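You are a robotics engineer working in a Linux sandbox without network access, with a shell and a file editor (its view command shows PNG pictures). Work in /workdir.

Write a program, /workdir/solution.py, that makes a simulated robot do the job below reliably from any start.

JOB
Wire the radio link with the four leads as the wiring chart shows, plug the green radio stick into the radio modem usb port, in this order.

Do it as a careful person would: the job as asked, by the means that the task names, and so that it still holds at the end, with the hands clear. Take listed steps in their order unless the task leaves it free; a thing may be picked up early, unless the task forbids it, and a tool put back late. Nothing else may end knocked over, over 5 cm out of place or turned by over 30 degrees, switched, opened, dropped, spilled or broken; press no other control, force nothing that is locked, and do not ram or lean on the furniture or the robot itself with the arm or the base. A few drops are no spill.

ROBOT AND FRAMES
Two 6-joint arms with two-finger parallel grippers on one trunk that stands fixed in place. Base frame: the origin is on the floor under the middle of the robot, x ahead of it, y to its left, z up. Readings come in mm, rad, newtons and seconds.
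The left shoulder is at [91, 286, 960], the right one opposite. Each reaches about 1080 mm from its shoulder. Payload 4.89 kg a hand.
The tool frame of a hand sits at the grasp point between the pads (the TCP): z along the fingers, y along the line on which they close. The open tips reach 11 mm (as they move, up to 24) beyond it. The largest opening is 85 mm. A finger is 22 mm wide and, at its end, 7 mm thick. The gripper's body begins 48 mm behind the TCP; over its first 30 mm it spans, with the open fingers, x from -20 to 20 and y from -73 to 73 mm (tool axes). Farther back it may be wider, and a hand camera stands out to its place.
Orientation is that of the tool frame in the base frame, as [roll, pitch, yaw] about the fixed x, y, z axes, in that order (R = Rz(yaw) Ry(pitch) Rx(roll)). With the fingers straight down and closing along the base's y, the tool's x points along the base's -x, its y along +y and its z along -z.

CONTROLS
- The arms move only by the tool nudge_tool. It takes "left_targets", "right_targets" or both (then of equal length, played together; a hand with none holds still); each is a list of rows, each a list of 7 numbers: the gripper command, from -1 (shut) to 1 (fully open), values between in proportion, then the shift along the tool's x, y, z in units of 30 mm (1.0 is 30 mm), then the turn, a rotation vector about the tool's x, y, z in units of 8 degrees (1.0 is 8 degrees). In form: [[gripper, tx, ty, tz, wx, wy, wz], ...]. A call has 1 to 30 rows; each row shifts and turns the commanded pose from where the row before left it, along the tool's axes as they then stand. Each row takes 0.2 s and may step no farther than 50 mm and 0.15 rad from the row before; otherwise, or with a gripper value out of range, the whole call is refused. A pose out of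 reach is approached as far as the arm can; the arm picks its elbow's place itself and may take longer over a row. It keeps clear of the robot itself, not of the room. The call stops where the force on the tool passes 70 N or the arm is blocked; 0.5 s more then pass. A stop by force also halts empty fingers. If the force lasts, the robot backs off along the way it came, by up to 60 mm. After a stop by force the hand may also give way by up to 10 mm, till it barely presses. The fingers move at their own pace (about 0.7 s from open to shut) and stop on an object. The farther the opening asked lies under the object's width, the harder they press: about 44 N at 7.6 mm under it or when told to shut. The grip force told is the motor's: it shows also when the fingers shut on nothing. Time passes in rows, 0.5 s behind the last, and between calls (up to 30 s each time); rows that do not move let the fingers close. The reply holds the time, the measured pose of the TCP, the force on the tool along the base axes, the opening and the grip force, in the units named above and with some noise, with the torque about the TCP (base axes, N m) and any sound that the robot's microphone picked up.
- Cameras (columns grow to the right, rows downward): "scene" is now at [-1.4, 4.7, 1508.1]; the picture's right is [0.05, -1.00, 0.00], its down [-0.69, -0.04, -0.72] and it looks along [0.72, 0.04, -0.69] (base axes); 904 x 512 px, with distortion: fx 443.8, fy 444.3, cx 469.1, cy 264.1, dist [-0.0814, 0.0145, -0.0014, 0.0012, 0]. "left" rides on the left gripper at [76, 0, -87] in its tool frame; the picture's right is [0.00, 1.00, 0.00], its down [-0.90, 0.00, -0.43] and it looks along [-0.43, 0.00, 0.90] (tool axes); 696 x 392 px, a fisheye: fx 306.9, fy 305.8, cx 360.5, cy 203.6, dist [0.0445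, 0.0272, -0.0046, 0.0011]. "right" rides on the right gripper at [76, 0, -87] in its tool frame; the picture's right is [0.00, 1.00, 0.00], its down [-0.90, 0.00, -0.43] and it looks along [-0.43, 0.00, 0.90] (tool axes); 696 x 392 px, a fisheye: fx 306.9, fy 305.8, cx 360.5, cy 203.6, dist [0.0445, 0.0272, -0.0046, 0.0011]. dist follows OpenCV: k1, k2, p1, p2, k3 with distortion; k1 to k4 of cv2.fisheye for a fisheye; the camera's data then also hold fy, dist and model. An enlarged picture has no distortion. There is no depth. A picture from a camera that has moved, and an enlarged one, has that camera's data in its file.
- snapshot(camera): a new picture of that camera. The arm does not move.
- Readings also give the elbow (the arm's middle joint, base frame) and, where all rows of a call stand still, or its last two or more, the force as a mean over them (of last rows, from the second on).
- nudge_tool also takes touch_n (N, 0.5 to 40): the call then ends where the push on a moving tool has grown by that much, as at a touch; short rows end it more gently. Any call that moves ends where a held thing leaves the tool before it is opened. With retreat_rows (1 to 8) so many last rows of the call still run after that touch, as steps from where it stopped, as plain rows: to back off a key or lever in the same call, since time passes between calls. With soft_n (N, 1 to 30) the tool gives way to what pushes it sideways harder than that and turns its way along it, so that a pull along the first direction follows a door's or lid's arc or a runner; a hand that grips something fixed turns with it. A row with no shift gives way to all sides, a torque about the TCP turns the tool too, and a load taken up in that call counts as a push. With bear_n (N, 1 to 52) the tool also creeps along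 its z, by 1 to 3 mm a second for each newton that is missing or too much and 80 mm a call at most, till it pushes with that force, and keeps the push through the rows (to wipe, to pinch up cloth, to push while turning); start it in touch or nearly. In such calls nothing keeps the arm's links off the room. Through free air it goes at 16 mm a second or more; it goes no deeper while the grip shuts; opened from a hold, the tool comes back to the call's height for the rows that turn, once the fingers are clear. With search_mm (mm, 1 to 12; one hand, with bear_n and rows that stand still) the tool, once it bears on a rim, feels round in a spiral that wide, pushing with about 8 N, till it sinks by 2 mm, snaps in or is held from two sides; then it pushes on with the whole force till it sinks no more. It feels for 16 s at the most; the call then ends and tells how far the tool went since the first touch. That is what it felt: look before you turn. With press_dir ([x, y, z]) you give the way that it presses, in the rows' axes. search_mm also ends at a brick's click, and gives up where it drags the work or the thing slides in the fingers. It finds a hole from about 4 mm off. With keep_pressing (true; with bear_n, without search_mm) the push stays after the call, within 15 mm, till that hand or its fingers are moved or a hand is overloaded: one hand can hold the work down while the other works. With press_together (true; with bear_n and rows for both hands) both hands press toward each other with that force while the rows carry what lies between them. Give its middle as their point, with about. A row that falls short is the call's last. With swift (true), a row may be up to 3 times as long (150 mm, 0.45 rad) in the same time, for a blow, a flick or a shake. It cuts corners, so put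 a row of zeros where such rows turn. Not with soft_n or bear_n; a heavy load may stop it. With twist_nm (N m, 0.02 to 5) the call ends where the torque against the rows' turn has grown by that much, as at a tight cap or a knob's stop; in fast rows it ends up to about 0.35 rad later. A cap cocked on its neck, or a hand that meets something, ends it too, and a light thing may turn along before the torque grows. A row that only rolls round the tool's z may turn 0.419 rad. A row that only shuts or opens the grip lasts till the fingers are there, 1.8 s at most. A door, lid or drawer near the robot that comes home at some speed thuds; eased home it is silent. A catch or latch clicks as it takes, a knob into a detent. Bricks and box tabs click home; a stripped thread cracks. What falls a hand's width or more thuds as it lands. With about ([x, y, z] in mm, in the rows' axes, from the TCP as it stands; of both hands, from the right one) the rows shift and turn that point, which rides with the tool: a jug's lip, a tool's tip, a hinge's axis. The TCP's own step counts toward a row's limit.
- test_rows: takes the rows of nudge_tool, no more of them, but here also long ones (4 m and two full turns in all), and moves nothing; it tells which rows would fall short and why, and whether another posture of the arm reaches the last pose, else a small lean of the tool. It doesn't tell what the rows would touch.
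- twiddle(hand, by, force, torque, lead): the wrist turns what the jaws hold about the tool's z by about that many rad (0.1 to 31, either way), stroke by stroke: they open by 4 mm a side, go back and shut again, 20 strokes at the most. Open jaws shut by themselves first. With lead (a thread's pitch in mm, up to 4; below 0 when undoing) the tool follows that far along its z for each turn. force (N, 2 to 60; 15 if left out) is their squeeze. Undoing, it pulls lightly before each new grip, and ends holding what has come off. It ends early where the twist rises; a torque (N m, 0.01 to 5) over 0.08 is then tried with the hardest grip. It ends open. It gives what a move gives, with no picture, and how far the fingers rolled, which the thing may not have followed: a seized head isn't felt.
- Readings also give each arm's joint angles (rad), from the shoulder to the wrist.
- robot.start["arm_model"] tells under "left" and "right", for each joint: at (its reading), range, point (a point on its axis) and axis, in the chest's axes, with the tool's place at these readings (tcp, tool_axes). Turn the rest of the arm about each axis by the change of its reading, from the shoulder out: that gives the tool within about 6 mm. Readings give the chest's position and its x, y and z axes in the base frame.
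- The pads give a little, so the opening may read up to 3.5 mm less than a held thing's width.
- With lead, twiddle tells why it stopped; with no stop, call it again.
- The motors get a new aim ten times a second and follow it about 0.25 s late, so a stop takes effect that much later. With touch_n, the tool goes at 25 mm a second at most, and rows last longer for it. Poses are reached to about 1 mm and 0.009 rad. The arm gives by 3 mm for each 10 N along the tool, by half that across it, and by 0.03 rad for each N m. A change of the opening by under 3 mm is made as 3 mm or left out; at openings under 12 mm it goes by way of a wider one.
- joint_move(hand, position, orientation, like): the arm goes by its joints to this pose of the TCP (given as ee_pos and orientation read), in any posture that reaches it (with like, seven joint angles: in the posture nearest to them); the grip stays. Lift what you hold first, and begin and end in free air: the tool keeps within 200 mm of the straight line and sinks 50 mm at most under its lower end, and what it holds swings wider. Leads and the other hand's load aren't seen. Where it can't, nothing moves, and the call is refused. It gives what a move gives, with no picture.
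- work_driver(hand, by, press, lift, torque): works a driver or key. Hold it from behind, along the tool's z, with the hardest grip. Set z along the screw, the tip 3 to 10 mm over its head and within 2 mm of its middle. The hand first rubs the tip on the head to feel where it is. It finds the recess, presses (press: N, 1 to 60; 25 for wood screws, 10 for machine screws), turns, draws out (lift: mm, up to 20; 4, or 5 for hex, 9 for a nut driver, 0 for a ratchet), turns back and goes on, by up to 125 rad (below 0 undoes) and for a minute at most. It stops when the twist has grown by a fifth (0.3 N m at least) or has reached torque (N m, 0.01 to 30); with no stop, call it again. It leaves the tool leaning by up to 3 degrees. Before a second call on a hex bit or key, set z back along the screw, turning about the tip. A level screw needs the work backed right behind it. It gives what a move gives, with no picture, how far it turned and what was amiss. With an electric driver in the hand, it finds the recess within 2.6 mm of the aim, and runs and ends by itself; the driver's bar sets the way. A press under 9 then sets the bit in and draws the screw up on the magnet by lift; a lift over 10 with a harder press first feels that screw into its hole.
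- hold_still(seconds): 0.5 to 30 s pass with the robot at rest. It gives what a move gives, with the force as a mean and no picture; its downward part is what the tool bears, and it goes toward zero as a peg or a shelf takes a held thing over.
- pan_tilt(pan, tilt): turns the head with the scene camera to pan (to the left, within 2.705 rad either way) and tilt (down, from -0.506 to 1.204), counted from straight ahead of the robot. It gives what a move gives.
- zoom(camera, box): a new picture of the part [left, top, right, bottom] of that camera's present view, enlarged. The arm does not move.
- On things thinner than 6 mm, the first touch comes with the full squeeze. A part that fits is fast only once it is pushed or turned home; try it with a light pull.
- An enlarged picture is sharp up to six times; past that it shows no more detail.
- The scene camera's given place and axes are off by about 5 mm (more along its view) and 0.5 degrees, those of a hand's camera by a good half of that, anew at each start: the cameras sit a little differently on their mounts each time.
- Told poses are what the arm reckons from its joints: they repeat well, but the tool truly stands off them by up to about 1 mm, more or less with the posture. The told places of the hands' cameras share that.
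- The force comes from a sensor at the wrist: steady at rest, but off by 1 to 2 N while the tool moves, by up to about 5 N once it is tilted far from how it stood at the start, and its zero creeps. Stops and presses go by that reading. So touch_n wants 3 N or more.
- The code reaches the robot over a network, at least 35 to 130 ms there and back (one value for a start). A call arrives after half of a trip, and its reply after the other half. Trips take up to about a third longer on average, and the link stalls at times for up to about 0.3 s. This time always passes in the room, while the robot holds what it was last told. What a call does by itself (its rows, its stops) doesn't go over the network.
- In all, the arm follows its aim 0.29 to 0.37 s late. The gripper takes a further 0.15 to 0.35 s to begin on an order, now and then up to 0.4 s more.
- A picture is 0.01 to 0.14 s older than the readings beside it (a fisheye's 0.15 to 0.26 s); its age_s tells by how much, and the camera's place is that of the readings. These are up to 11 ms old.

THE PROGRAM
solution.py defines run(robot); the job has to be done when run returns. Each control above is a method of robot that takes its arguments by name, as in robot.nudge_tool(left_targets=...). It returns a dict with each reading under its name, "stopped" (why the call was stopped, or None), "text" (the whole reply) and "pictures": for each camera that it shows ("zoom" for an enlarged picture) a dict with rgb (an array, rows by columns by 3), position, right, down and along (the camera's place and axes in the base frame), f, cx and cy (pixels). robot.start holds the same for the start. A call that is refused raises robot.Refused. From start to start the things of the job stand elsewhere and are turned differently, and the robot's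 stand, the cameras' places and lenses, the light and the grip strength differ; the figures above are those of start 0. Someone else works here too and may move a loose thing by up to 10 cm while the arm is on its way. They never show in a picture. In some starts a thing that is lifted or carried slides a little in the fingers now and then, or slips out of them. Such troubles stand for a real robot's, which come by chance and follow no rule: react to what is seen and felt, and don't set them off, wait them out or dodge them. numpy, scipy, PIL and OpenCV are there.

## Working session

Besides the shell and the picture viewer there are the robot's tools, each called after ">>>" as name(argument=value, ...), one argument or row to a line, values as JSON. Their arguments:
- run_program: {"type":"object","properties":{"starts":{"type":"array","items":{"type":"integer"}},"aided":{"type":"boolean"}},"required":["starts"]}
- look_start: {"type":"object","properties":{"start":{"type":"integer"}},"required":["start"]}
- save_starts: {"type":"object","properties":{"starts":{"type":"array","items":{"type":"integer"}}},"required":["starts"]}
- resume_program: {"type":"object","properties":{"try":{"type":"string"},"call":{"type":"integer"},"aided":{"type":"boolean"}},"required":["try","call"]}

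Start 0 reads:
time_s: 0.0
left_ee_pos: [626.7, 414.3, 1015.2]
left_orientation: [3.142, 0.002, -3.141]
left_wrist_force: [0.0, 0.0, 0.0]
left_ft_torque: [0.0, 0.0, 0.0]
left_finger_gap: 85.3
left_gripper_force: 0.1
left_joint angles: [-0.23, 0.183, 0.0, 1.702, 1.885, 1.571, -0.229]
left_elbow: [136.8, 431.0, 1378.0]
right_ee_pos: [555.3, -78.1, 1099.9]
right_orientation: [3.14, 0.002, 3.14]
right_wrist_force: [0.0, 0.0, 0.0]
right_ft_torque: [0.0, 0.0, 0.0]
right_finger_gap: 85.3
right_gripper_force: 0.0
right_joint angles: [0.379, 0.227, 0.0, 1.426, 1.655, 1.569, 0.38]
right_elbow: [145.9, -378.0, 1373.8]
chest position: [0.1, -0.2, 960.1]
chest axes: [[1.0, -0.0004, 0.0], [0.0004, 1.0, 0.0], [0.0, 0.0, 1.0]]
head pan, tilt: [0.056, 0.766]
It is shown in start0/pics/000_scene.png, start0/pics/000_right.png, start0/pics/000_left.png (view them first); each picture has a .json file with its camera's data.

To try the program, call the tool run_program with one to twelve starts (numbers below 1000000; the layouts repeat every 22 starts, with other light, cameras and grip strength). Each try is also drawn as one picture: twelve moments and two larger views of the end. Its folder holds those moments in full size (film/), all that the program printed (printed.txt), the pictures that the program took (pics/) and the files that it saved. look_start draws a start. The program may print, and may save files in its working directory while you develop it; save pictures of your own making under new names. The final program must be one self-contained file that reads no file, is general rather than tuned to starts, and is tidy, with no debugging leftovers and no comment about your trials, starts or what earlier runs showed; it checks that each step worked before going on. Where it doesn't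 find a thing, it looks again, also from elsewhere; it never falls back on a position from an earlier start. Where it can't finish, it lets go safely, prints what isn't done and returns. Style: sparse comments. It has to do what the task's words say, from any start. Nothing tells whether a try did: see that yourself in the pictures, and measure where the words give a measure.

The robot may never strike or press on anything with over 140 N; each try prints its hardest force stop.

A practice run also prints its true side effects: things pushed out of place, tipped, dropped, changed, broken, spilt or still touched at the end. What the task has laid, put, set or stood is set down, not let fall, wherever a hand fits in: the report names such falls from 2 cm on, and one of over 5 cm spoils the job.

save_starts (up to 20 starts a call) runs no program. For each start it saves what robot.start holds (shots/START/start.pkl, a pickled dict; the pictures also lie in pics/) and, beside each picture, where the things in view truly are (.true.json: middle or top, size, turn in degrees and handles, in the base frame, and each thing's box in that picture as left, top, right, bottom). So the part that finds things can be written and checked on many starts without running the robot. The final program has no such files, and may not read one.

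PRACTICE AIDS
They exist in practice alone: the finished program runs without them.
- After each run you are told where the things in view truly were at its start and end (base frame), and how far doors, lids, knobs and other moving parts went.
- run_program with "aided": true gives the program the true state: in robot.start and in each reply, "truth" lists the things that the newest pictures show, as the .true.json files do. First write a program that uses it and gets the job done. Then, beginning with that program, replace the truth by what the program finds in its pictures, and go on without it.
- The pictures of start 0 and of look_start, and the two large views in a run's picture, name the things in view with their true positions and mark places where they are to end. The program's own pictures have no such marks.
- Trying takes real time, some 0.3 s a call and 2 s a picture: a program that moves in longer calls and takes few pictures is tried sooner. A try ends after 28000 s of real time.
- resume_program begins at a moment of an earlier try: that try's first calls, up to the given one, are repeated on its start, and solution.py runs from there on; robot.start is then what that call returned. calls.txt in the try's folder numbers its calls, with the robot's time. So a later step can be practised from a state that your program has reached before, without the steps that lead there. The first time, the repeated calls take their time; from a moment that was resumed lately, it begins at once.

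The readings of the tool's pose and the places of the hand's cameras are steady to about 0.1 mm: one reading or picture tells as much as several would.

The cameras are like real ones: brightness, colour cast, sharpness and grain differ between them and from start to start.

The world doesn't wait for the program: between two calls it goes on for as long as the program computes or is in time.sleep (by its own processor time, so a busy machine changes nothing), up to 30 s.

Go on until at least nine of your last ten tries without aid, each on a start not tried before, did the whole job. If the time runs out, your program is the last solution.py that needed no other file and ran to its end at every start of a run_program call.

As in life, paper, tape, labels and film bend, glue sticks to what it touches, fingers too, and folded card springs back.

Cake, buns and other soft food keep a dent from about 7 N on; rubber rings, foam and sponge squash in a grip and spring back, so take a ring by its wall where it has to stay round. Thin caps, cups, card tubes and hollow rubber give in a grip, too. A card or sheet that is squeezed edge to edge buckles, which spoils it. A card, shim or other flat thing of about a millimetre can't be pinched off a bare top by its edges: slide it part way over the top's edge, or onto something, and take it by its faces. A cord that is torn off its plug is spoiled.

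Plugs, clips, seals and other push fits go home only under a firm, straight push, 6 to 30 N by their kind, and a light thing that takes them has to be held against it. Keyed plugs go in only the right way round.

```bash
cd /workdir; ls -laR . | head -50; cat start0/pics/*.json; nproc; free -g; python3 -V; pip list 2>/dev/null
```

```text
.:
total 16
drwxr-xr-x  4 agent agent 4096 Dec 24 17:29 .
drwxr-xr-x 22 root  root  4096 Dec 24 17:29 ..
drwxr-xr-x  2 agent agent 4096 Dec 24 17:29 pics
drwxr-xr-x  3 agent agent 4096 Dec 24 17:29 start0

./pics:
total 8
drwxr-xr-x 2 agent agent 4096 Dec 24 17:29 .
drwxr-xr-x 4 agent agent 4096 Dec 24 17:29 ..

./start0:
total 12
drwxr-xr-x 3 agent agent 4096 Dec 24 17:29 .
drwxr-xr-x 4 agent agent 4096 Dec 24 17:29 ..
drwxr-xr-x 2 agent agent 4096 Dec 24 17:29 pics

./start0/pics:
total 1272
drwxr-xr-x 2 agent agent   4096 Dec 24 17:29 .
drwxr-xr-x 3 agent agent   4096 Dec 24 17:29 ..
-rw-r--r-- 1 agent agent    268 Jan  1  1970 000_left.json
-rw-r--r-- 1 agent agent 413901 Jan  1  1970 000_left.png
-rw-r--r-- 1 agent agent    269 Jan  1  1970 000_right.json
-rw-r--r-- 1 agent agent 331462 Jan  1  1970 000_right.png
-rw-r--r-- 1 agent agent    272 Jan  1  1970 000_scene.json
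-rw-r--r-- 1 agent agent 528748 Jan  1  1970 000_scene.png
{"position": [551.4, 414.7, 1102.0], "right": [0.0002, 1.0, -0.0017], "down": [0.9023, 0.0005, 0.431], "along": [0.431, -0.0016, -0.9023], "f": 306.9, "cx": 360.5, "cy": 203.6, "fy": 305.8, "dist": [0.0445, 0.0272, -0.0046, 0.0011], "model": "fisheye", "age_s": 0.226}{"position": [478.5, -78.3, 1187.7], "right": [0.002, 1.0, 0.0001], "down": [0.9022, -0.0019, 0.4313], "along": [0.4313, -0.0008, -0.9022], "f": 306.9, "cx": 360.5, "cy": 203.6, "fy": 305.8, "dist": [0.0445, 0.0272, -0.0046, 0.0011], "model": "fisheye", "age_s": 0.219}{"position": [-1.4, 4.7, 1508.1], "right": [0.0549, -0.9985, 0.0], "down": [-0.6926, -0.0381, -0.7203], "along": [0.7193, 0.0396, -0.6936], "f": 443.8, "cx": 469.1, "cy": 264.1, "fy": 444.3, "dist": [-0.0814, 0.0145, -0.0014, 0.0012, 0], "model": "radial", "age_s": 0.045}2
               total        used        free      shared  buff/cache   available
Mem:               3           0           3           0           0           3
Swap:              0           0           0
Python 3.13.15
```

View /workdir/start0/pics/000_scene.png

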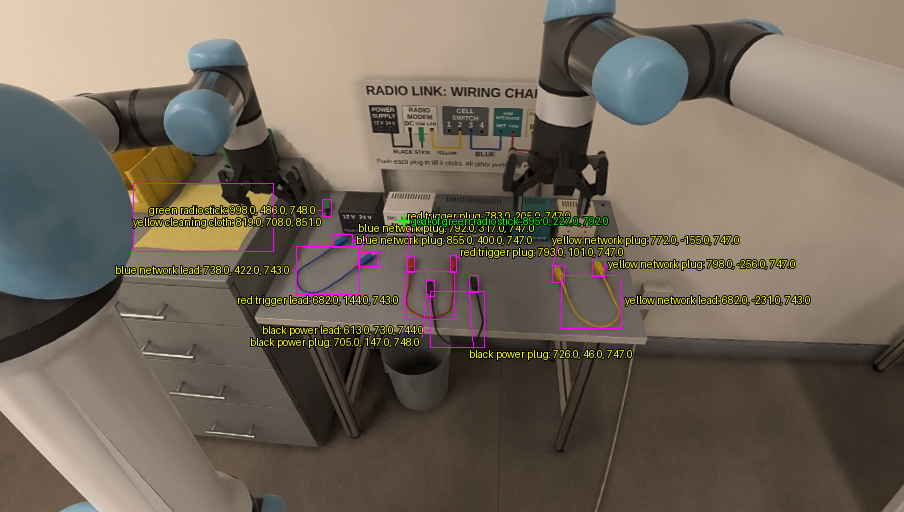

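View /workdir/start0/pics/000_right.png

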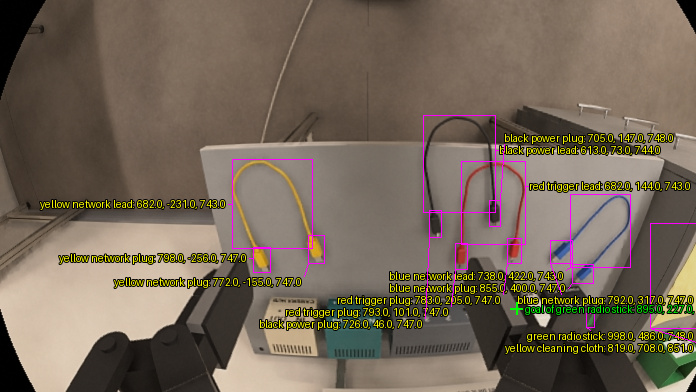

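View /workdir/start0/pics/000_left.png

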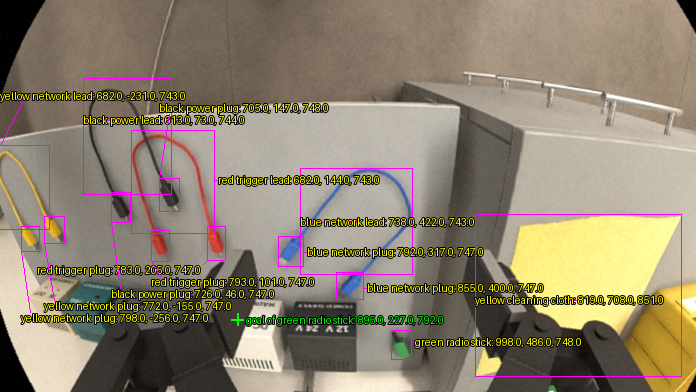

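>>> save_starts(
  starts=[0,1,2,3,4,5,6,7,8,9,10,11,12,13,14,15,16,17,18,19],
)

```text
shots/0: start.pkl, pics/000_scene.true.json, pics/000_right.true.json, pics/000_left.true.json
shots/1: start.pkl, pics/000_scene.true.json, pics/000_right.true.json, pics/000_left.true.json
shots/2: start.pkl, pics/000_scene.true.json, pics/000_right.true.json, pics/000_left.true.json
shots/3: start.pkl, pics/000_scene.true.json, pics/000_right.true.json, pics/000_left.true.json
shots/4: start.pkl, pics/000_scene.true.json, pics/000_right.true.json, pics/000_left.true.json
shots/5: start.pkl, pics/000_scene.true.json, pics/000_right.true.json, pics/000_left.true.json
shots/6: start.pkl, pics/000_scene.true.json, pics/000_right.true.json, pics/000_left.true.json
shots/7: start.pkl, pics/000_scene.true.json, pics/000_right.true.json, pics/000_left.true.json
shots/8: start.pkl, pics/000_scene.true.json, pics/000_right.true.json, pics/000_left.true.json
shots/9: start.pkl, pics/000_scene.true.json, pics/000_right.true.json, pics/000_left.true.json
shots/10: start.pkl, pics/000_scene.true.json, pics/000_right.true.json, pics/000_left.true.json
shots/11: start.pkl, pics/000_scene.true.json, pics/000_right.true.json, pics/000_left.true.json
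shots/12: start.pkl, pics/000_scene.true.json, pics/000_right.true.json, pics/000_left.true.json
shots/13: start.pkl, pics/000_scene.true.json, pics/000_right.true.json, pics/000_left.true.json
shots/14: start.pkl, pics/000_scene.true.json, pics/000_right.true.json, pics/000_left.true.json
shots/15: start.pkl, pics/000_scene.true.json, pics/000_right.true.json, pics/000_left.true.json
shots/16: start.pkl, pics/000_scene.true.json, pics/000_right.true.json, pics/000_left.true.json
shots/17: start.pkl, pics/000_scene.true.json, pics/000_right.true.json, pics/000_left.true.json
shots/18: start.pkl, pics/000_scene.true.json, pics/000_right.true.json, pics/000_left.true.json
shots/19: start.pkl, pics/000_scene.true.json, pics/000_right.true.json, pics/000_left.true.json
```

>>> save_starts(
  starts=[20,21],
)

```text
shots/20: start.pkl, pics/000_scene.true.json, pics/000_right.true.json, pics/000_left.true.json
shots/21: start.pkl, pics/000_scene.true.json, pics/000_right.true.json, pics/000_left.true.json
```

```bash
cd /workdir; mkdir -p v; python3 -c "
import cv2,numpy as np
for g in range(4):
    ims=[]
    for i in range(g*6,min(22,g*6+6)):
        im=cv2.imread(f'shots/{i}/pics/000_scene.png')
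        cv2.putText(im,str(i),(10,30),0,1,(0,0,255),2)
        ims.append(im)
    while len(ims)<6: ims.append(ims[0]*0)
    cv2.imwrite(f'v/sc{g}.png',np.vstack([np.hstack(ims[j:j+2]) for j in (0,2,4)]))
"
```

```text
(no output)
```

View /workdir/v/sc0.png

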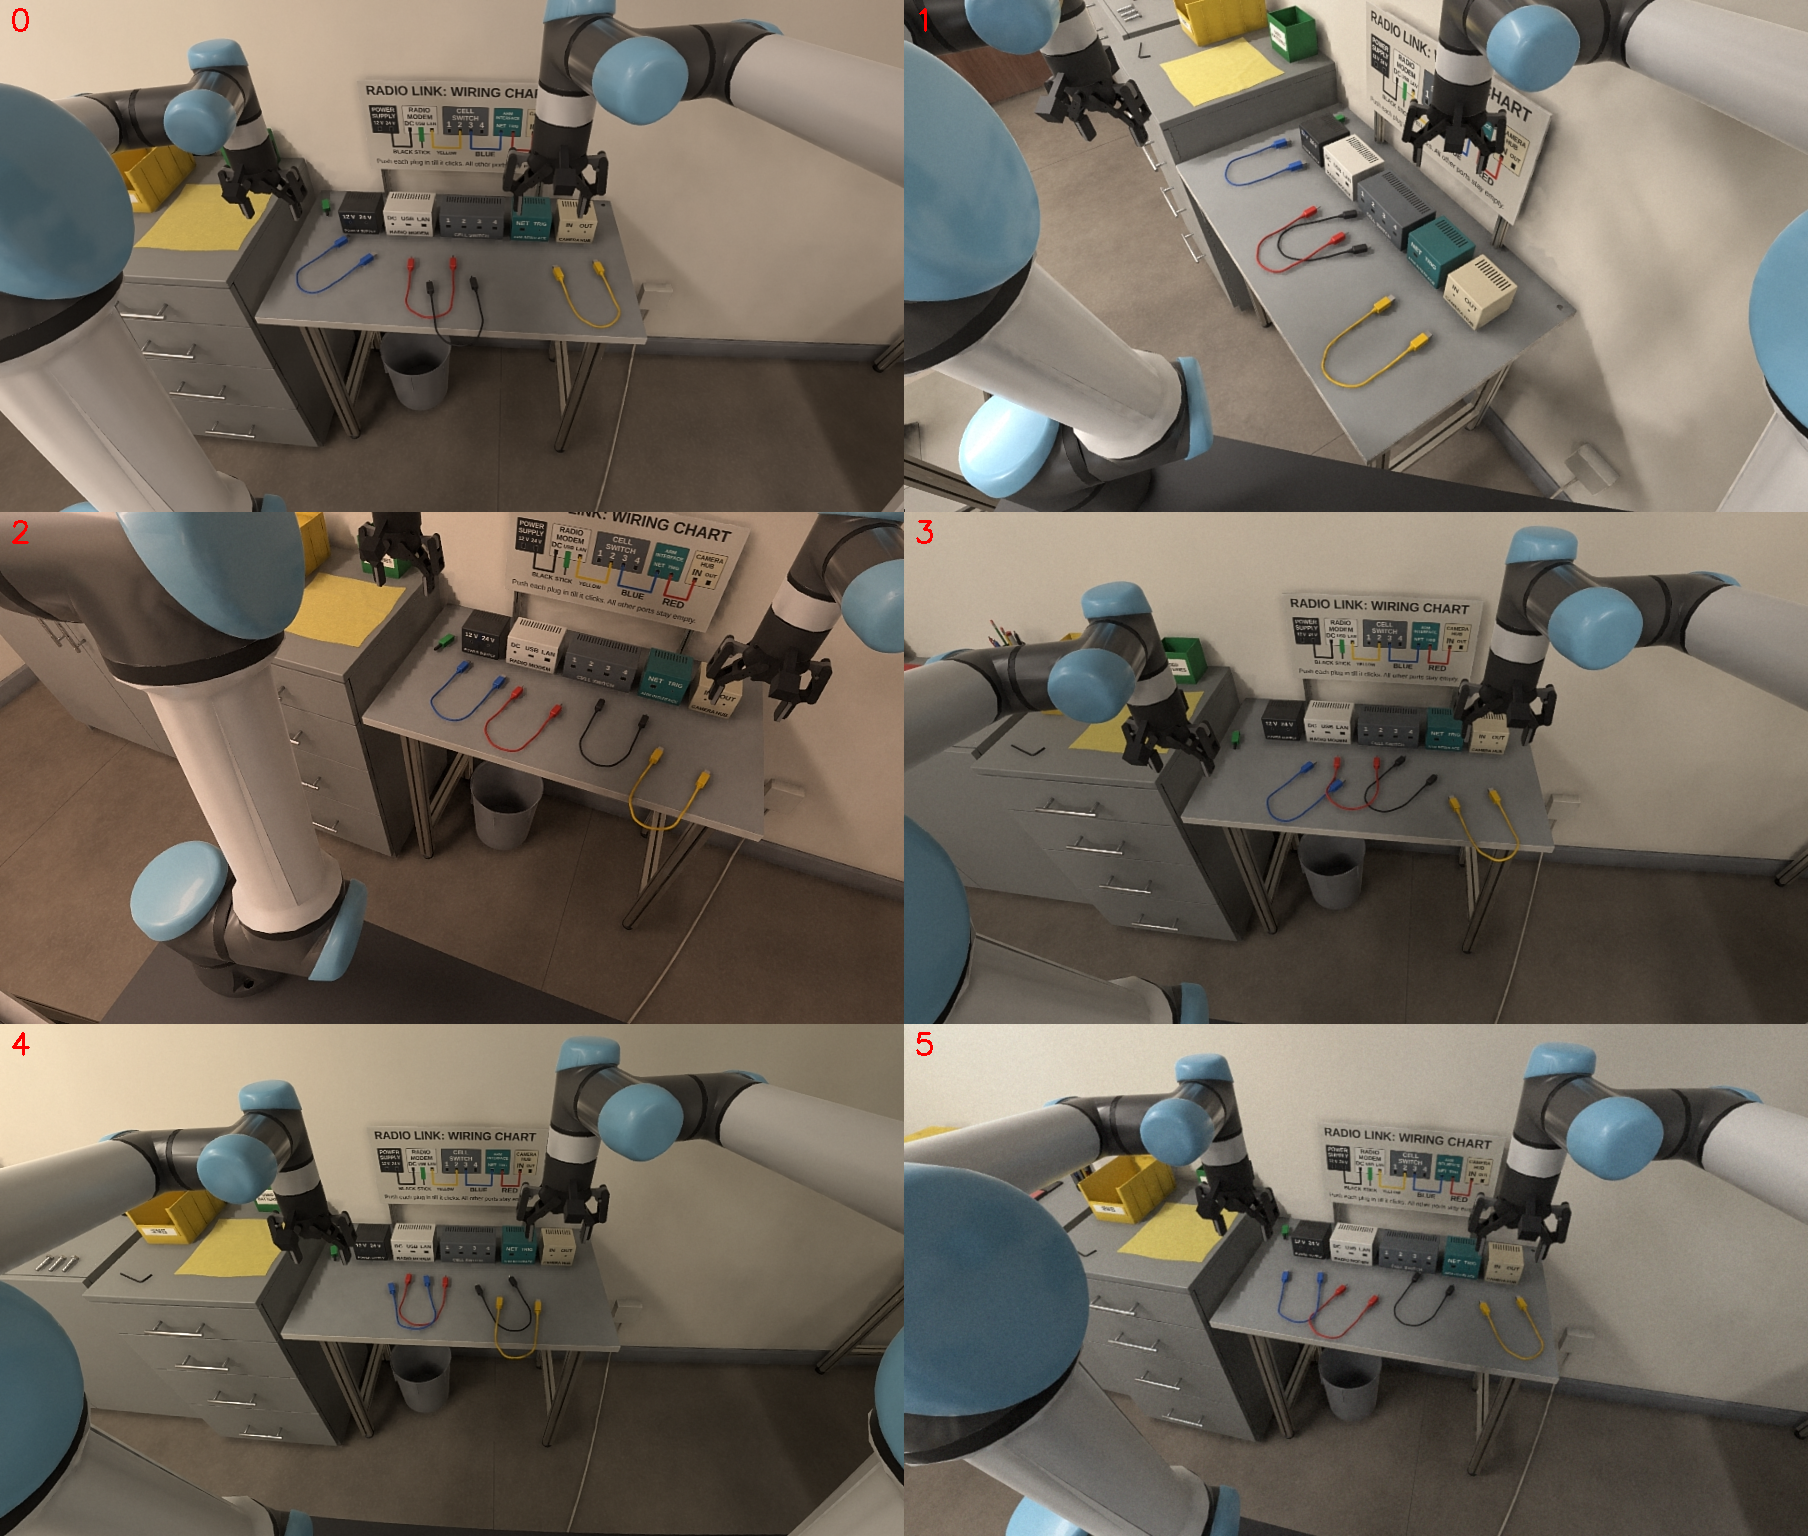

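View /workdir/v/sc1.png

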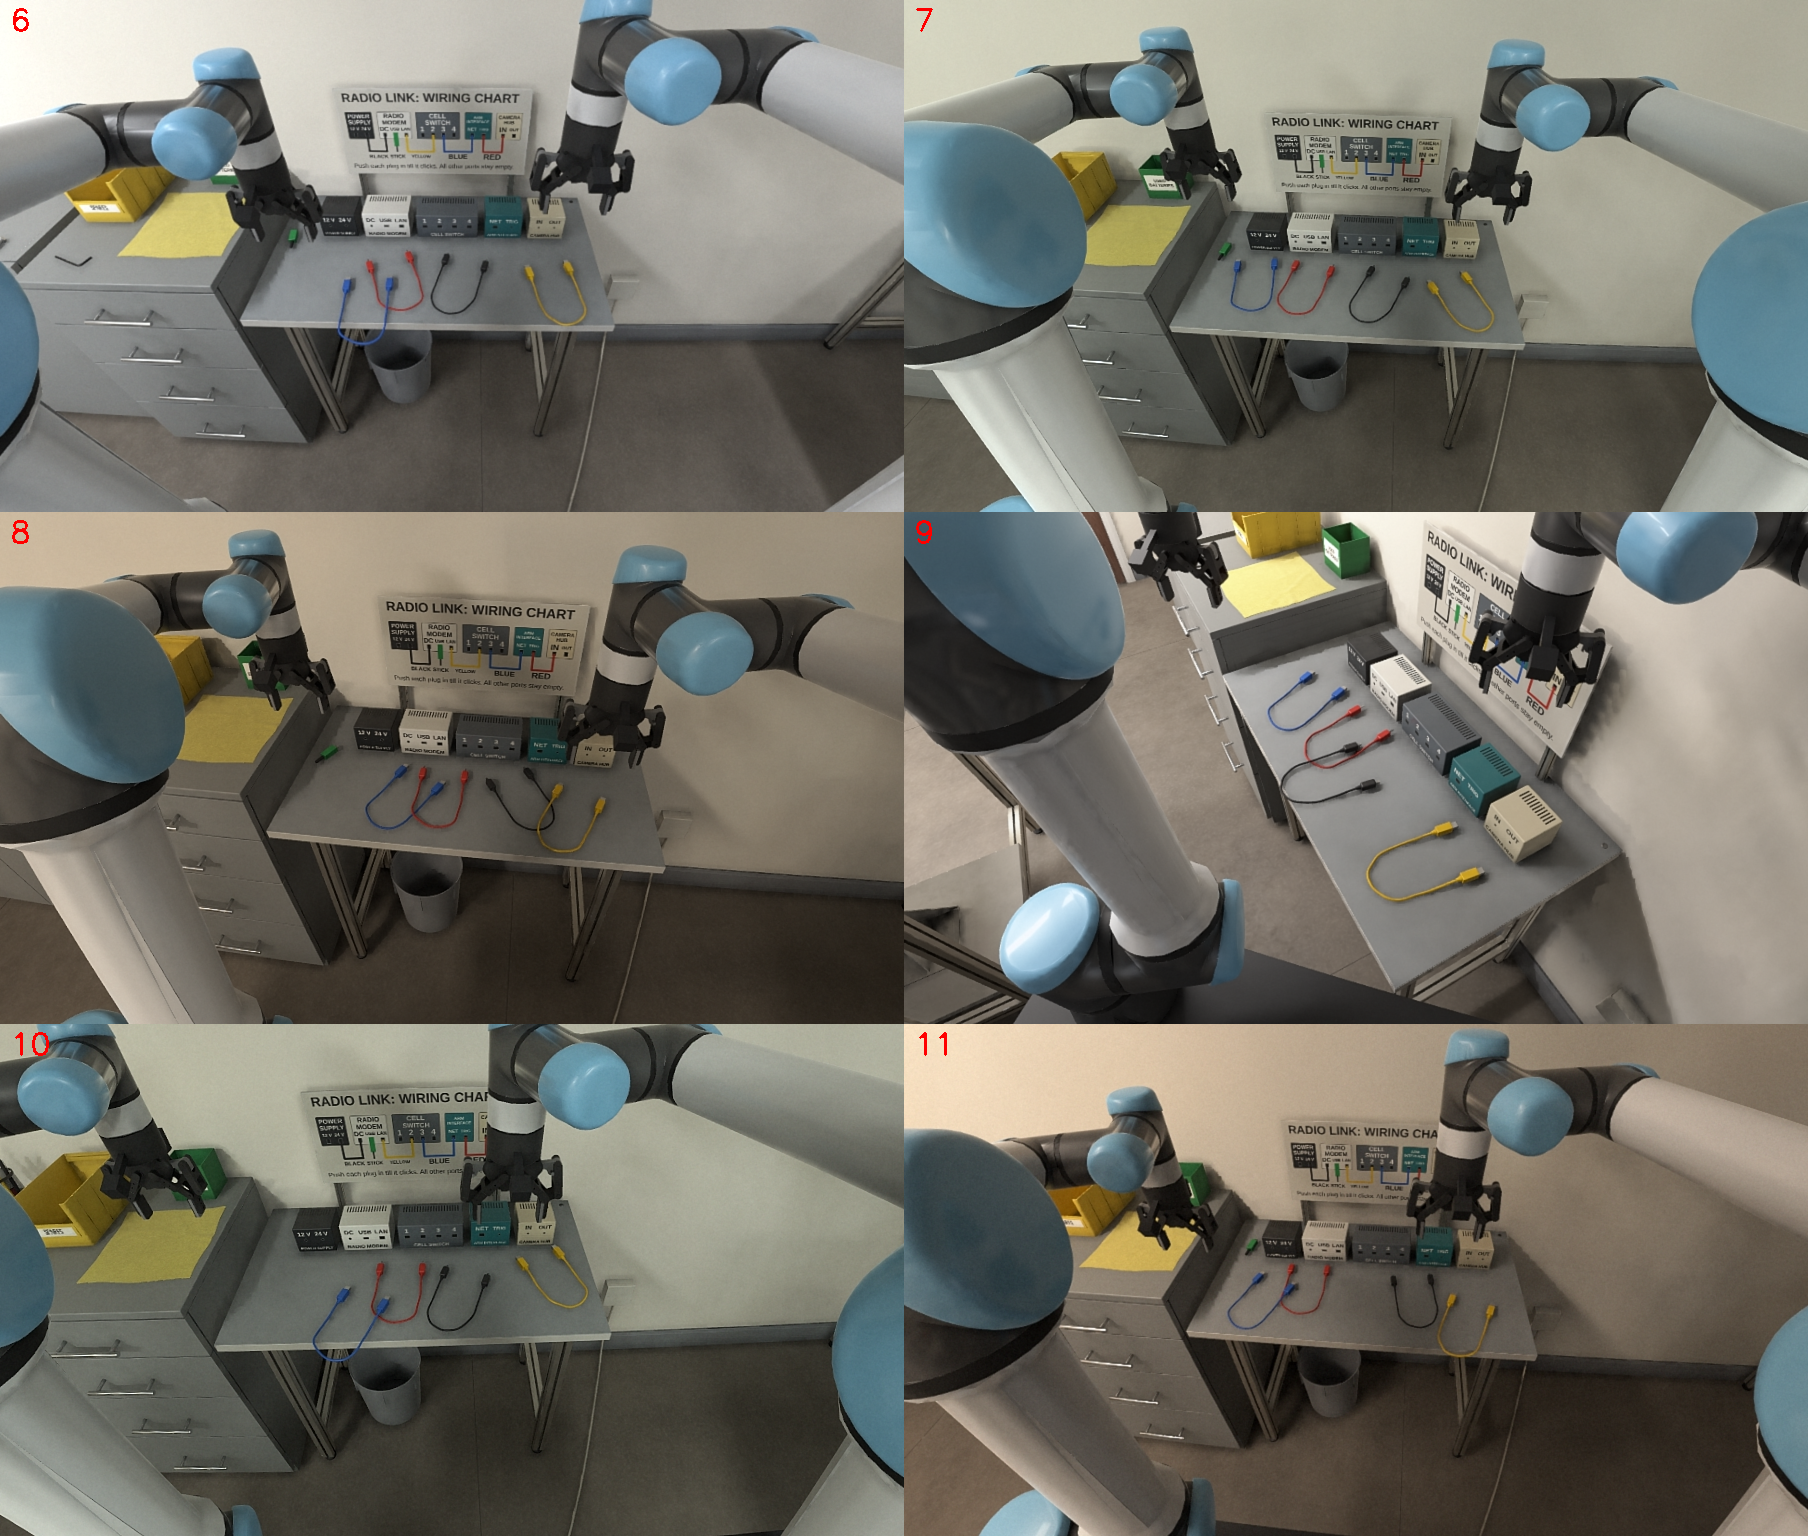

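View /workdir/v/sc2.png

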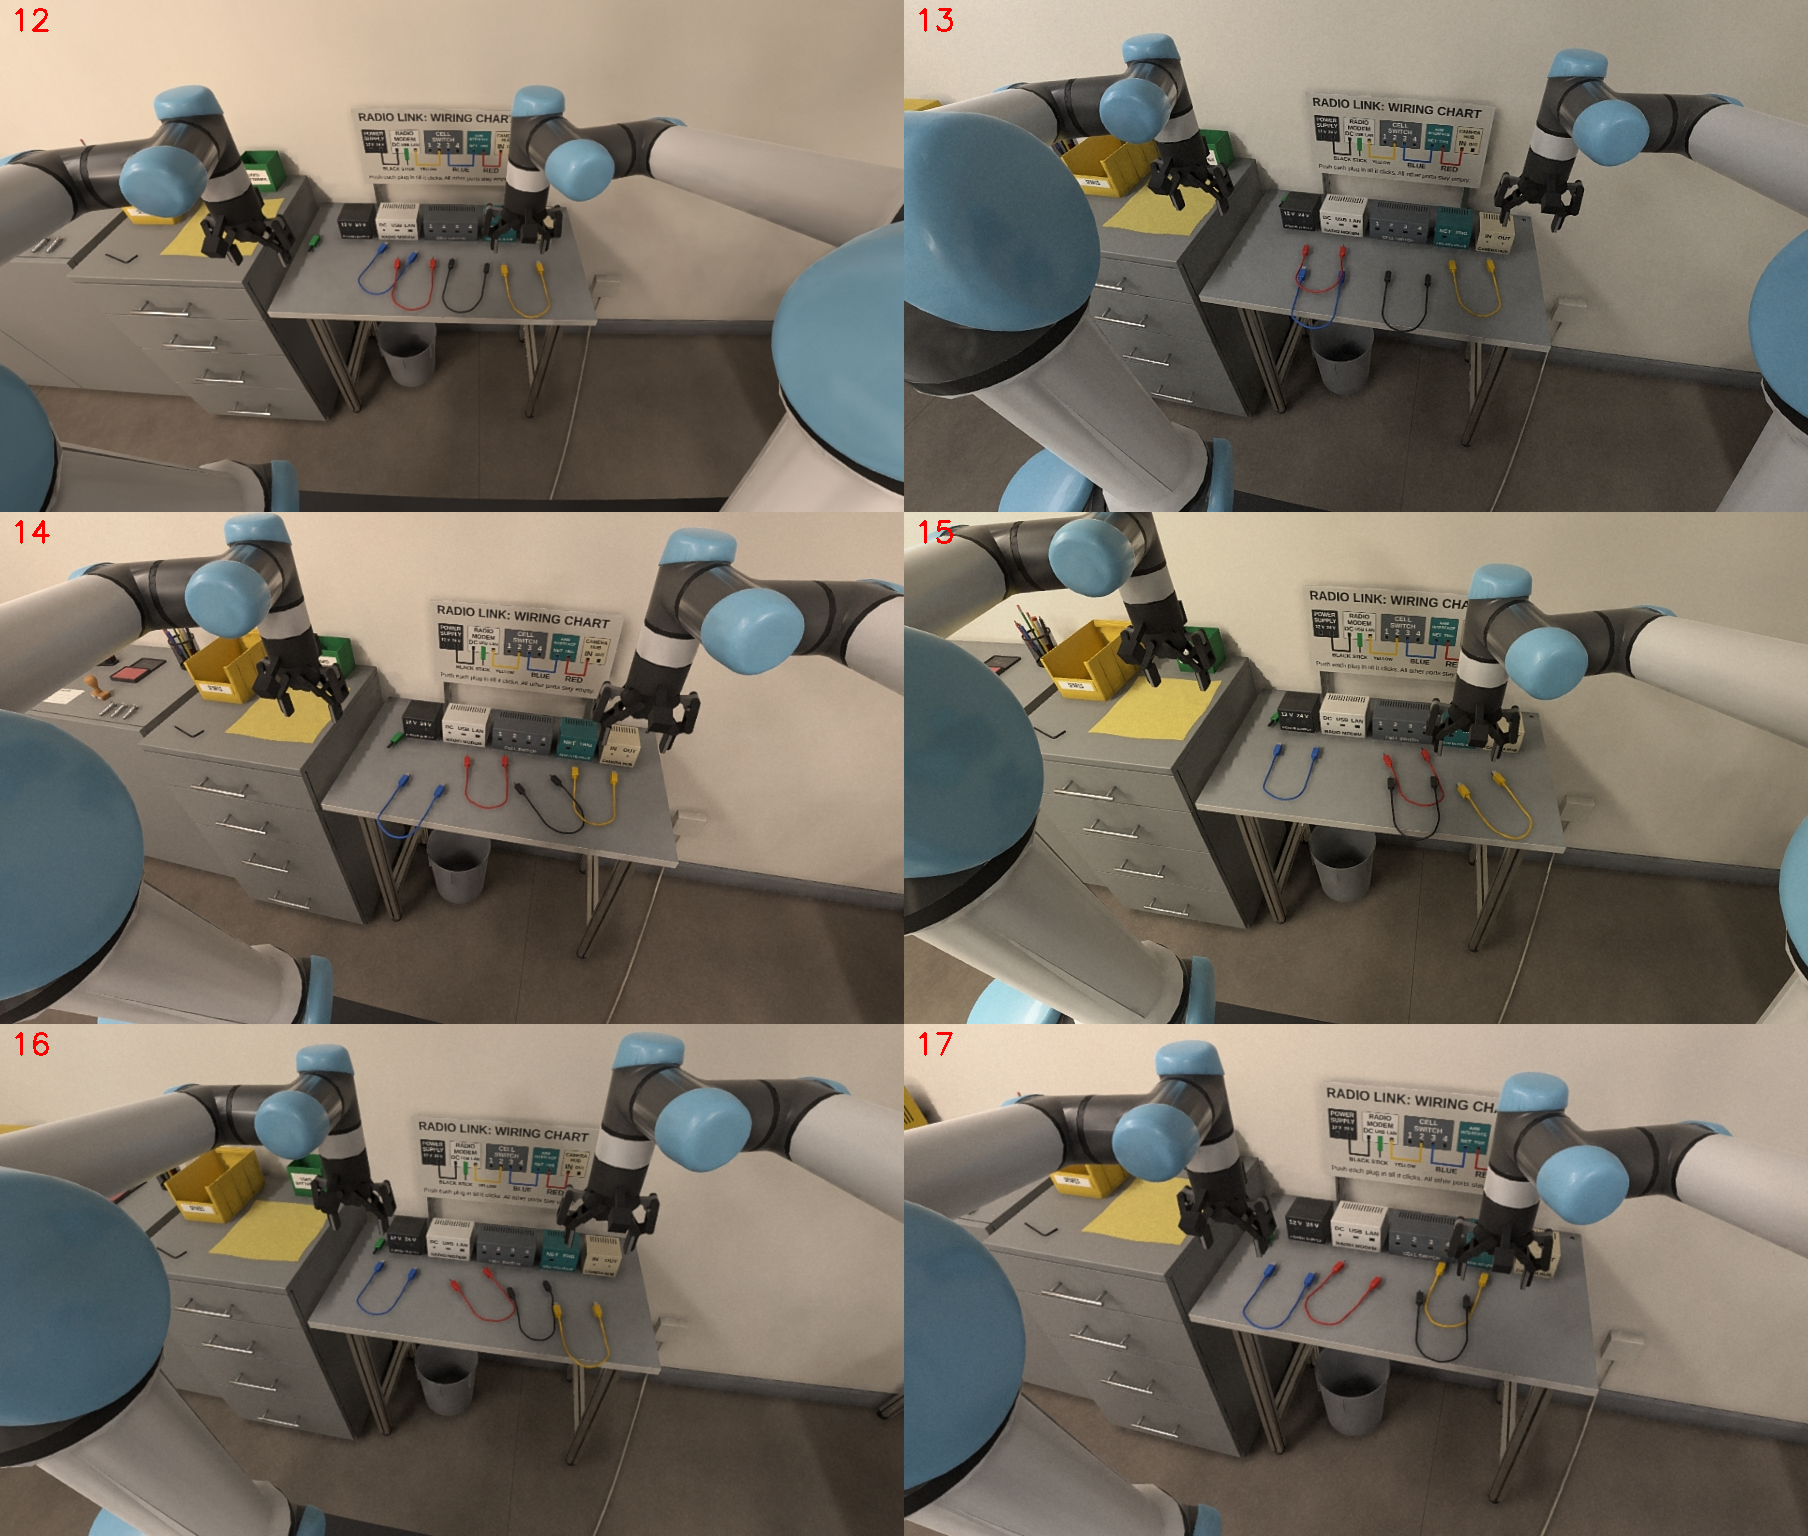

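View /workdir/v/sc3.png

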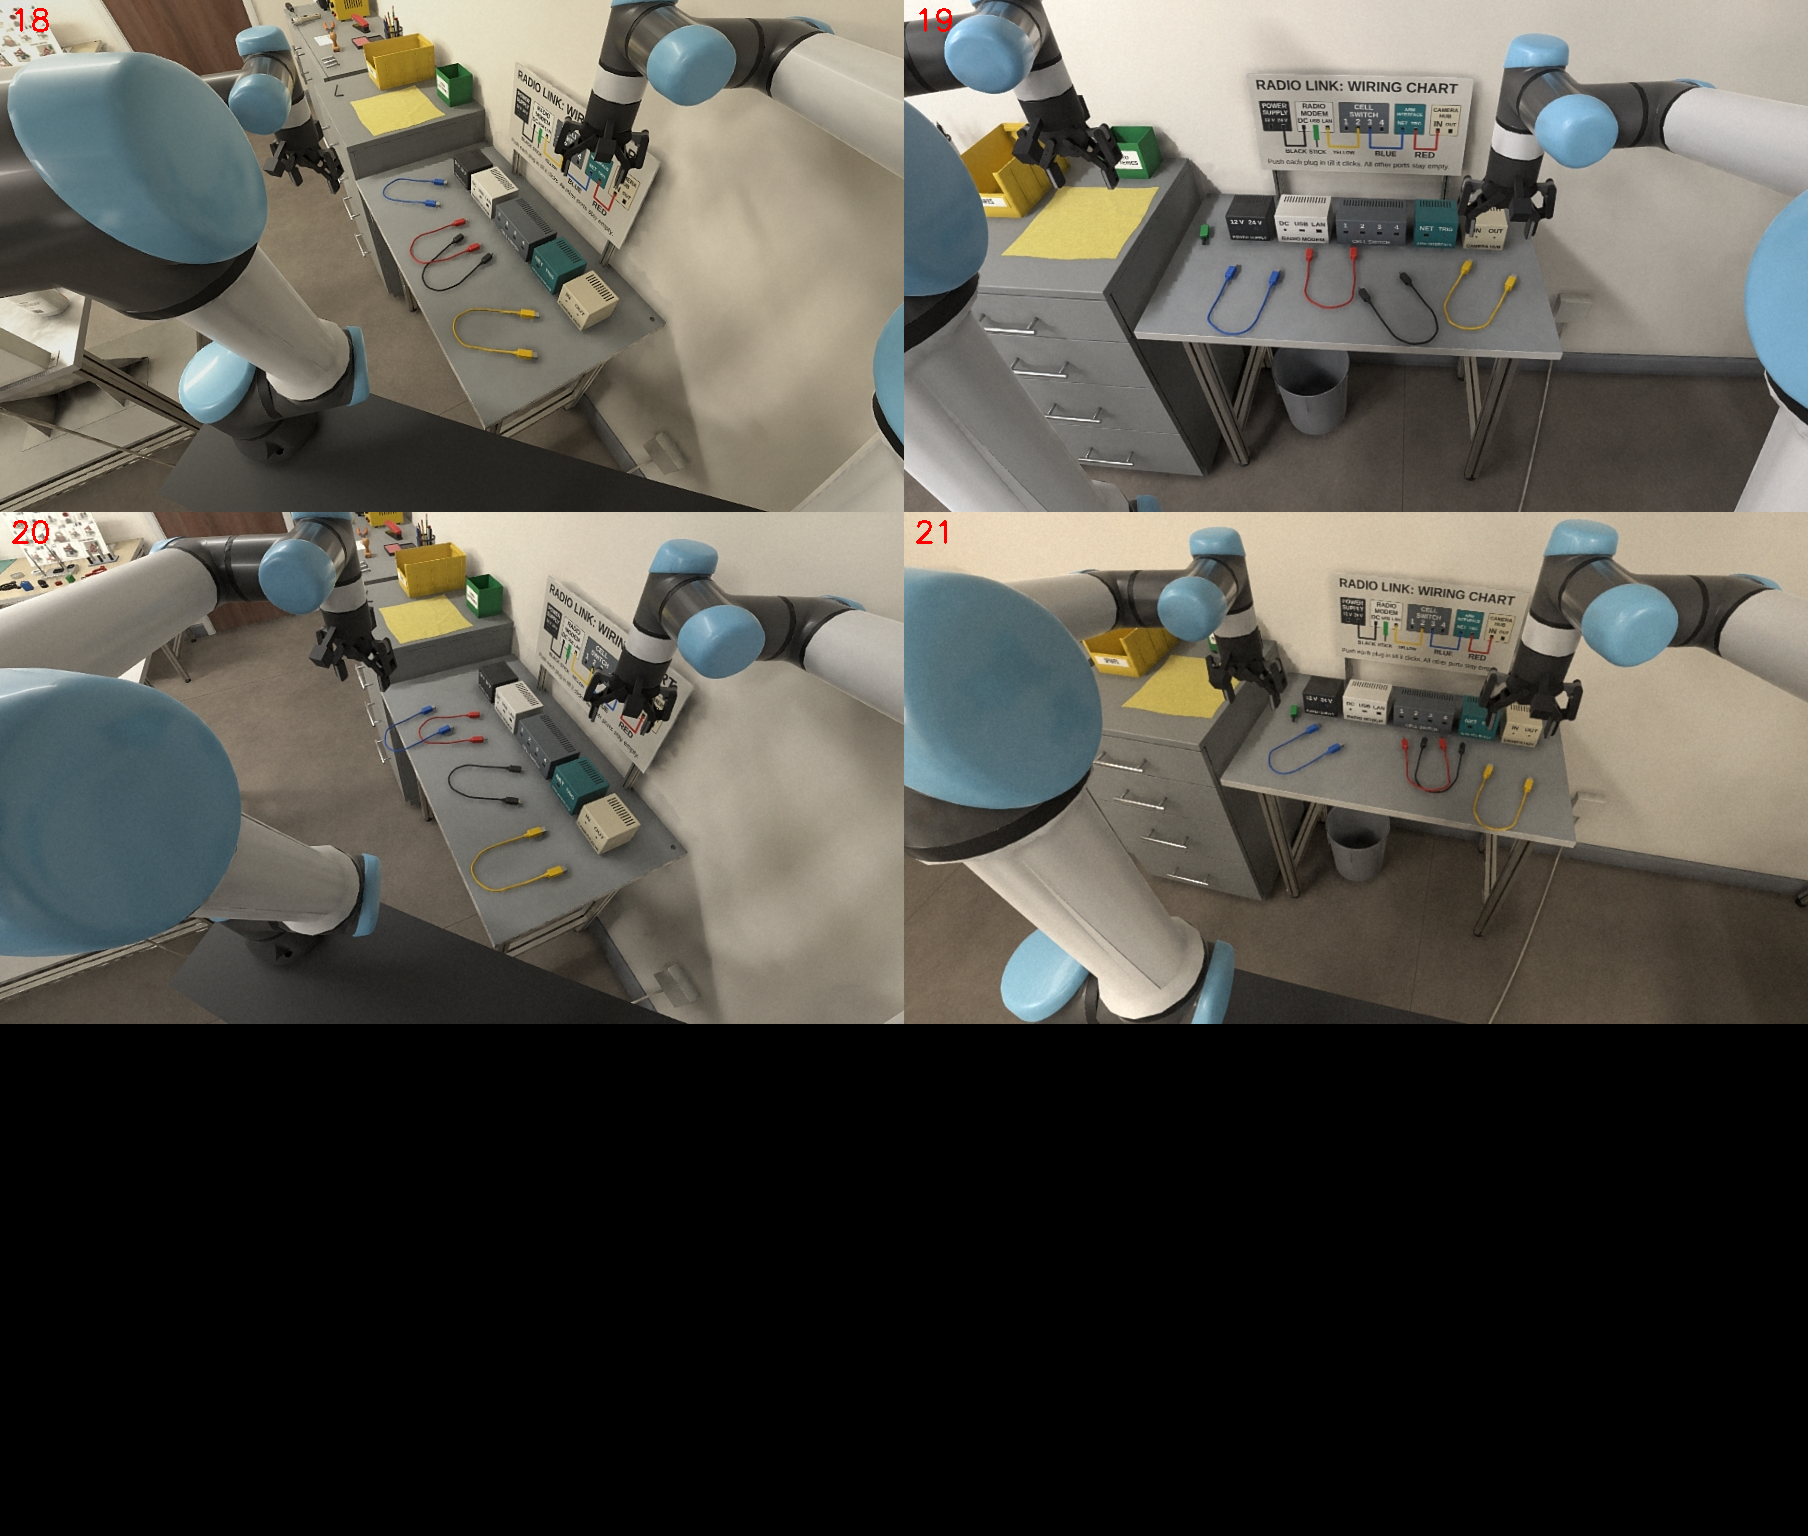

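```bash
cd /workdir; python3 -c "
import json,pickle
for i in range(22):
    T={}
    for c in ['scene','left','right']:
        for t in json.load(open(f'shots/{i}/pics/000_{c}.true.json'))['things']:
            T[(t['name'],tuple(t['centre']))]=t
    s=pickle.load(open(f'shots/{i}/start.pkl','rb'))
    print(i,s['head pan, tilt'],' '.join(f\"{n.split()[0][:3]}({c[0]:.0f},{c[1]:.0f},{c[2]:.0f},{t['yaw']:.0f},{t['tilt']})\" for (n,c),t in sorted(T.items()) if 'plug' in n or 'stick' in n), {n for n,c in T if 'plug' not in n and 'lead' not in n and 'stick' not in n and 'cloth' not in n} or '')
"
cat > solution.py <<'E'
import numpy as np, cv2
def run(robot):
    print(robot.start.get('truth'))
    r=robot.zoom(camera='scene',box=[410,70,640,200])
    print(r['text'])
    print({k:v for k,v in r['pictures']['zoom'].items() if k!='rgb'}, r['pictures']['zoom']['rgb'].shape)
    robot.zoom(camera='scene',box=[330,170,480,255])
    robot.zoom(camera='scene',box=[450,170,600,255])
    robot.zoom(camera='scene',box=[300,220,450,305])
    r=robot.nudge_tool(left_targets=[[1,0,0,-1,0,0,0]])
    print(r['text'], r.keys(), r['pictures'].keys())
E
```

```text
0 [0.056, 0.766] bla(705,147,748,-76,88) bla(726,46,747,-75,90) blu(792,317,747,-127,90) blu(855,400,747,-127,90) gre(998,486,748,-68,90) red(783,205,747,-85,90) red(793,101,747,-85,90) yel(772,-155,747,-76,90) yel(798,-256,747,-76,90) 
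1 [0.171, 0.902] bla(606,146,747,-154,90) bla(702,187,747,-156,90) blu(842,354,747,-141,90) blu(922,419,747,-141,90) gre(1040,305,748,-133,90) red(628,196,748,-130,88) red(694,276,747,-130,90) yel(410,-6,747,-130,90) yel(477,73,747,-130,90) 
2 [0.368, 0.922] bla(807,-67,747,-99,90) bla(822,35,747,-99,90) blu(812,278,747,-102,90) blu(833,380,747,-102,90) gre(907,463,748,-107,90) red(767,125,747,-105,90) red(794,226,747,-105,90) yel(685,-208,747,-106,90) yel(714,-108,747,-106,90) 
3 [0.094, 0.773] bla(772,-59,747,-126,90) bla(834,25,747,-126,90) blu(730,177,747,-124,90) blu(788,263,747,-124,90) gre(876,489,748,-75,90) red(814,189,747,-85,90) red(823,86,747,-85,90) yel(694,-113,747,-71,90) yel(729,-211,747,-71,90) 
4 [0.054, 0.773] bla(772,24,747,-68,90) bla(812,-72,747,-68,90) blu(770,271,747,-69,90) blu(805,175,747,-75,90) gre(918,484,748,-71,90) red(802,121,747,-88,90) red(812,229,747,-91,90) yel(714,-136,747,-96,90) yel(726,-33,748,-95,88) 
5 [0.204, 0.756] bla(830,-18,747,-109,90) bla(864,80,747,-109,90) blu(794,447,747,-77,90) blu(810,347,748,-76,89) gre(1000,526,748,-73,90) red(750,179,747,-111,90) red(773,275,747,-115,90) yel(779,-112,747,-69,90) yel(817,-208,747,-68,90) 
6 [0.005, 0.785] bla(775,-39,747,-104,90) bla(800,62,747,-104,90) blu(703,300,747,-87,90) blu(710,196,748,-87,88) gre(877,490,748,-81,90) red(772,255,747,-69,90) red(809,158,747,-69,90) yel(754,-151,747,-79,90) yel(773,-253,747,-79,90) 
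7 [0.054, 0.735] bla(779,-50,747,-112,90) bla(818,47,747,-112,90) blu(815,423,747,-81,90) blu(832,320,747,-81,90) gre(876,482,748,-96,90) red(812,156,747,-100,90) red(831,259,747,-100,90) yel(765,-122,747,-65,90) yel(809,-217,747,-65,90) 
8 [0.103, 0.749] bla(793,46,747,-60,90) bla(844,-44,747,-60,90) blu(767,172,747,-116,90) blu(816,272,747,-113,90) gre(859,481,748,-117,90) red(816,113,747,-90,90) red(816,217,747,-90,90) yel(751,-211,747,-112,90) yel(791,-114,747,-113,90) 
9 [0.278, 0.883] bla(552,201,747,-143,90) bla(640,266,748,-139,89) blu(802,348,747,-110,90) blu(838,446,747,-110,90) red(695,205,747,-124,90) red(754,291,747,-125,90) yel(406,-30,747,-143,90) yel(489,32,747,-143,90) 
10 [-0.035, 0.785] bla(762,-70,747,-108,90) bla(795,28,747,-108,90) blu(692,168,747,-111,90) blu(729,266,747,-111,90) gre(1028,411,748,-107,90) red(810,83,747,-93,90) red(815,187,747,-93,90) yel(817,-165,747,-69,90) yel(855,-262,747,-69,90) 
11 [0.087, 0.766] bla(816,20,747,-81,90) bla(832,-83,747,-81,90) blu(760,303,747,-110,90) blu(796,401,747,-110,90) gre(933,465,748,-97,90) red(844,317,747,-90,90) red(846,213,747,-89,90) yel(723,-235,747,-108,90) yel(756,-137,747,-108,90) 
12 [0.021, 0.766] bla(770,-49,747,-98,90) bla(785,54,747,-98,90) blu(810,170,747,-111,90) blu(847,267,747,-111,90) gre(863,489,748,-96,90) red(781,212,748,-85,88) red(785,108,747,-87,90) yel(765,-99,747,-84,90) yel(776,-202,747,-84,90) 
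13 [0.178, 0.756] bla(744,117,747,-88,90) bla(748,13,747,-88,90) blu(711,340,747,-84,90) blu(722,236,747,-84,90) gre(1027,497,748,-102,90) red(806,359,747,-83,90) red(819,256,747,-83,90) yel(815,-47,747,-79,90) yel(835,-149,747,-79,90) 
14 [0.218, 0.773] bla(744,45,747,-52,90) bla(794,-45,748,-49,87) blu(695,246,747,-100,90) blu(713,348,747,-100,90) gre(868,427,748,-105,90) red(821,200,747,-78,90) red(843,99,747,-78,90) yel(834,-197,747,-92,90) yel(836,-94,747,-88,90) 
15 [0.141, 0.778] bla(725,72,747,-80,90) bla(745,-33,748,-81,88) blu(805,388,747,-88,90) blu(808,284,747,-88,90) gre(938,437,748,-104,90) red(809,92,747,-62,90) red(845,-5,747,-66,90) yel(728,-106,747,-58,90) yel(782,-194,747,-58,90) 
16 [0.166, 0.768] bla(779,33,747,-66,90) bla(821,-62,747,-66,90) blu(807,313,747,-98,90) blu(821,416,747,-98,90) gre(912,448,748,-94,90) red(782,186,747,-50,90) red(849,106,747,-50,90) yel(733,-91,747,-80,90) yel(752,-194,747,-80,90) 
17 [0.229, 0.764] bla(755,93,747,-84,90) bla(765,-11,748,-83,89) blu(758,353,747,-94,90) blu(766,456,747,-94,90) gre(889,508,748,-78,90) red(783,200,747,-108,90) red(815,299,747,-108,90) yel(849,-43,747,-99,90) yel(865,60,747,-99,90) 
18 [0.3, 0.883] bla(597,161,747,-116,90) bla(644,256,747,-117,90) blu(757,379,747,-174,90) blu(860,391,747,-174,90) red(625,204,747,-135,90) red(706,270,747,-140,90) yel(358,7,747,-172,90) yel(461,22,747,-172,90) 
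19 [0.061, 0.744] bla(722,65,747,-58,90) bla(778,-23,747,-58,90) blu(764,270,747,-96,90) blu(775,374,747,-96,90) gre(905,478,748,-77,90) red(848,204,747,-84,90) red(858,101,747,-84,90) yel(778,-255,747,-116,90) yel(825,-162,747,-117,90) 
20 [0.374, 0.899] bla(520,122,747,-167,90) bla(621,146,747,-167,90) blu(688,377,748,-124,88) blu(748,463,747,-124,90) red(686,274,747,-154,90) red(779,320,747,-154,90) yel(375,-23,747,-139,90) yel(454,45,747,-139,90) 
21 [0.22, 0.813] bla(838,48,747,-93,90) bla(839,-56,747,-92,90) blu(762,278,747,-128,90) blu(826,360,747,-128,90) gre(881,436,748,-73,90) red(822,98,747,-76,90) red(848,-3,747,-76,90) yel(742,-229,747,-104,90) yel(769,-128,747,-105,90) 
```

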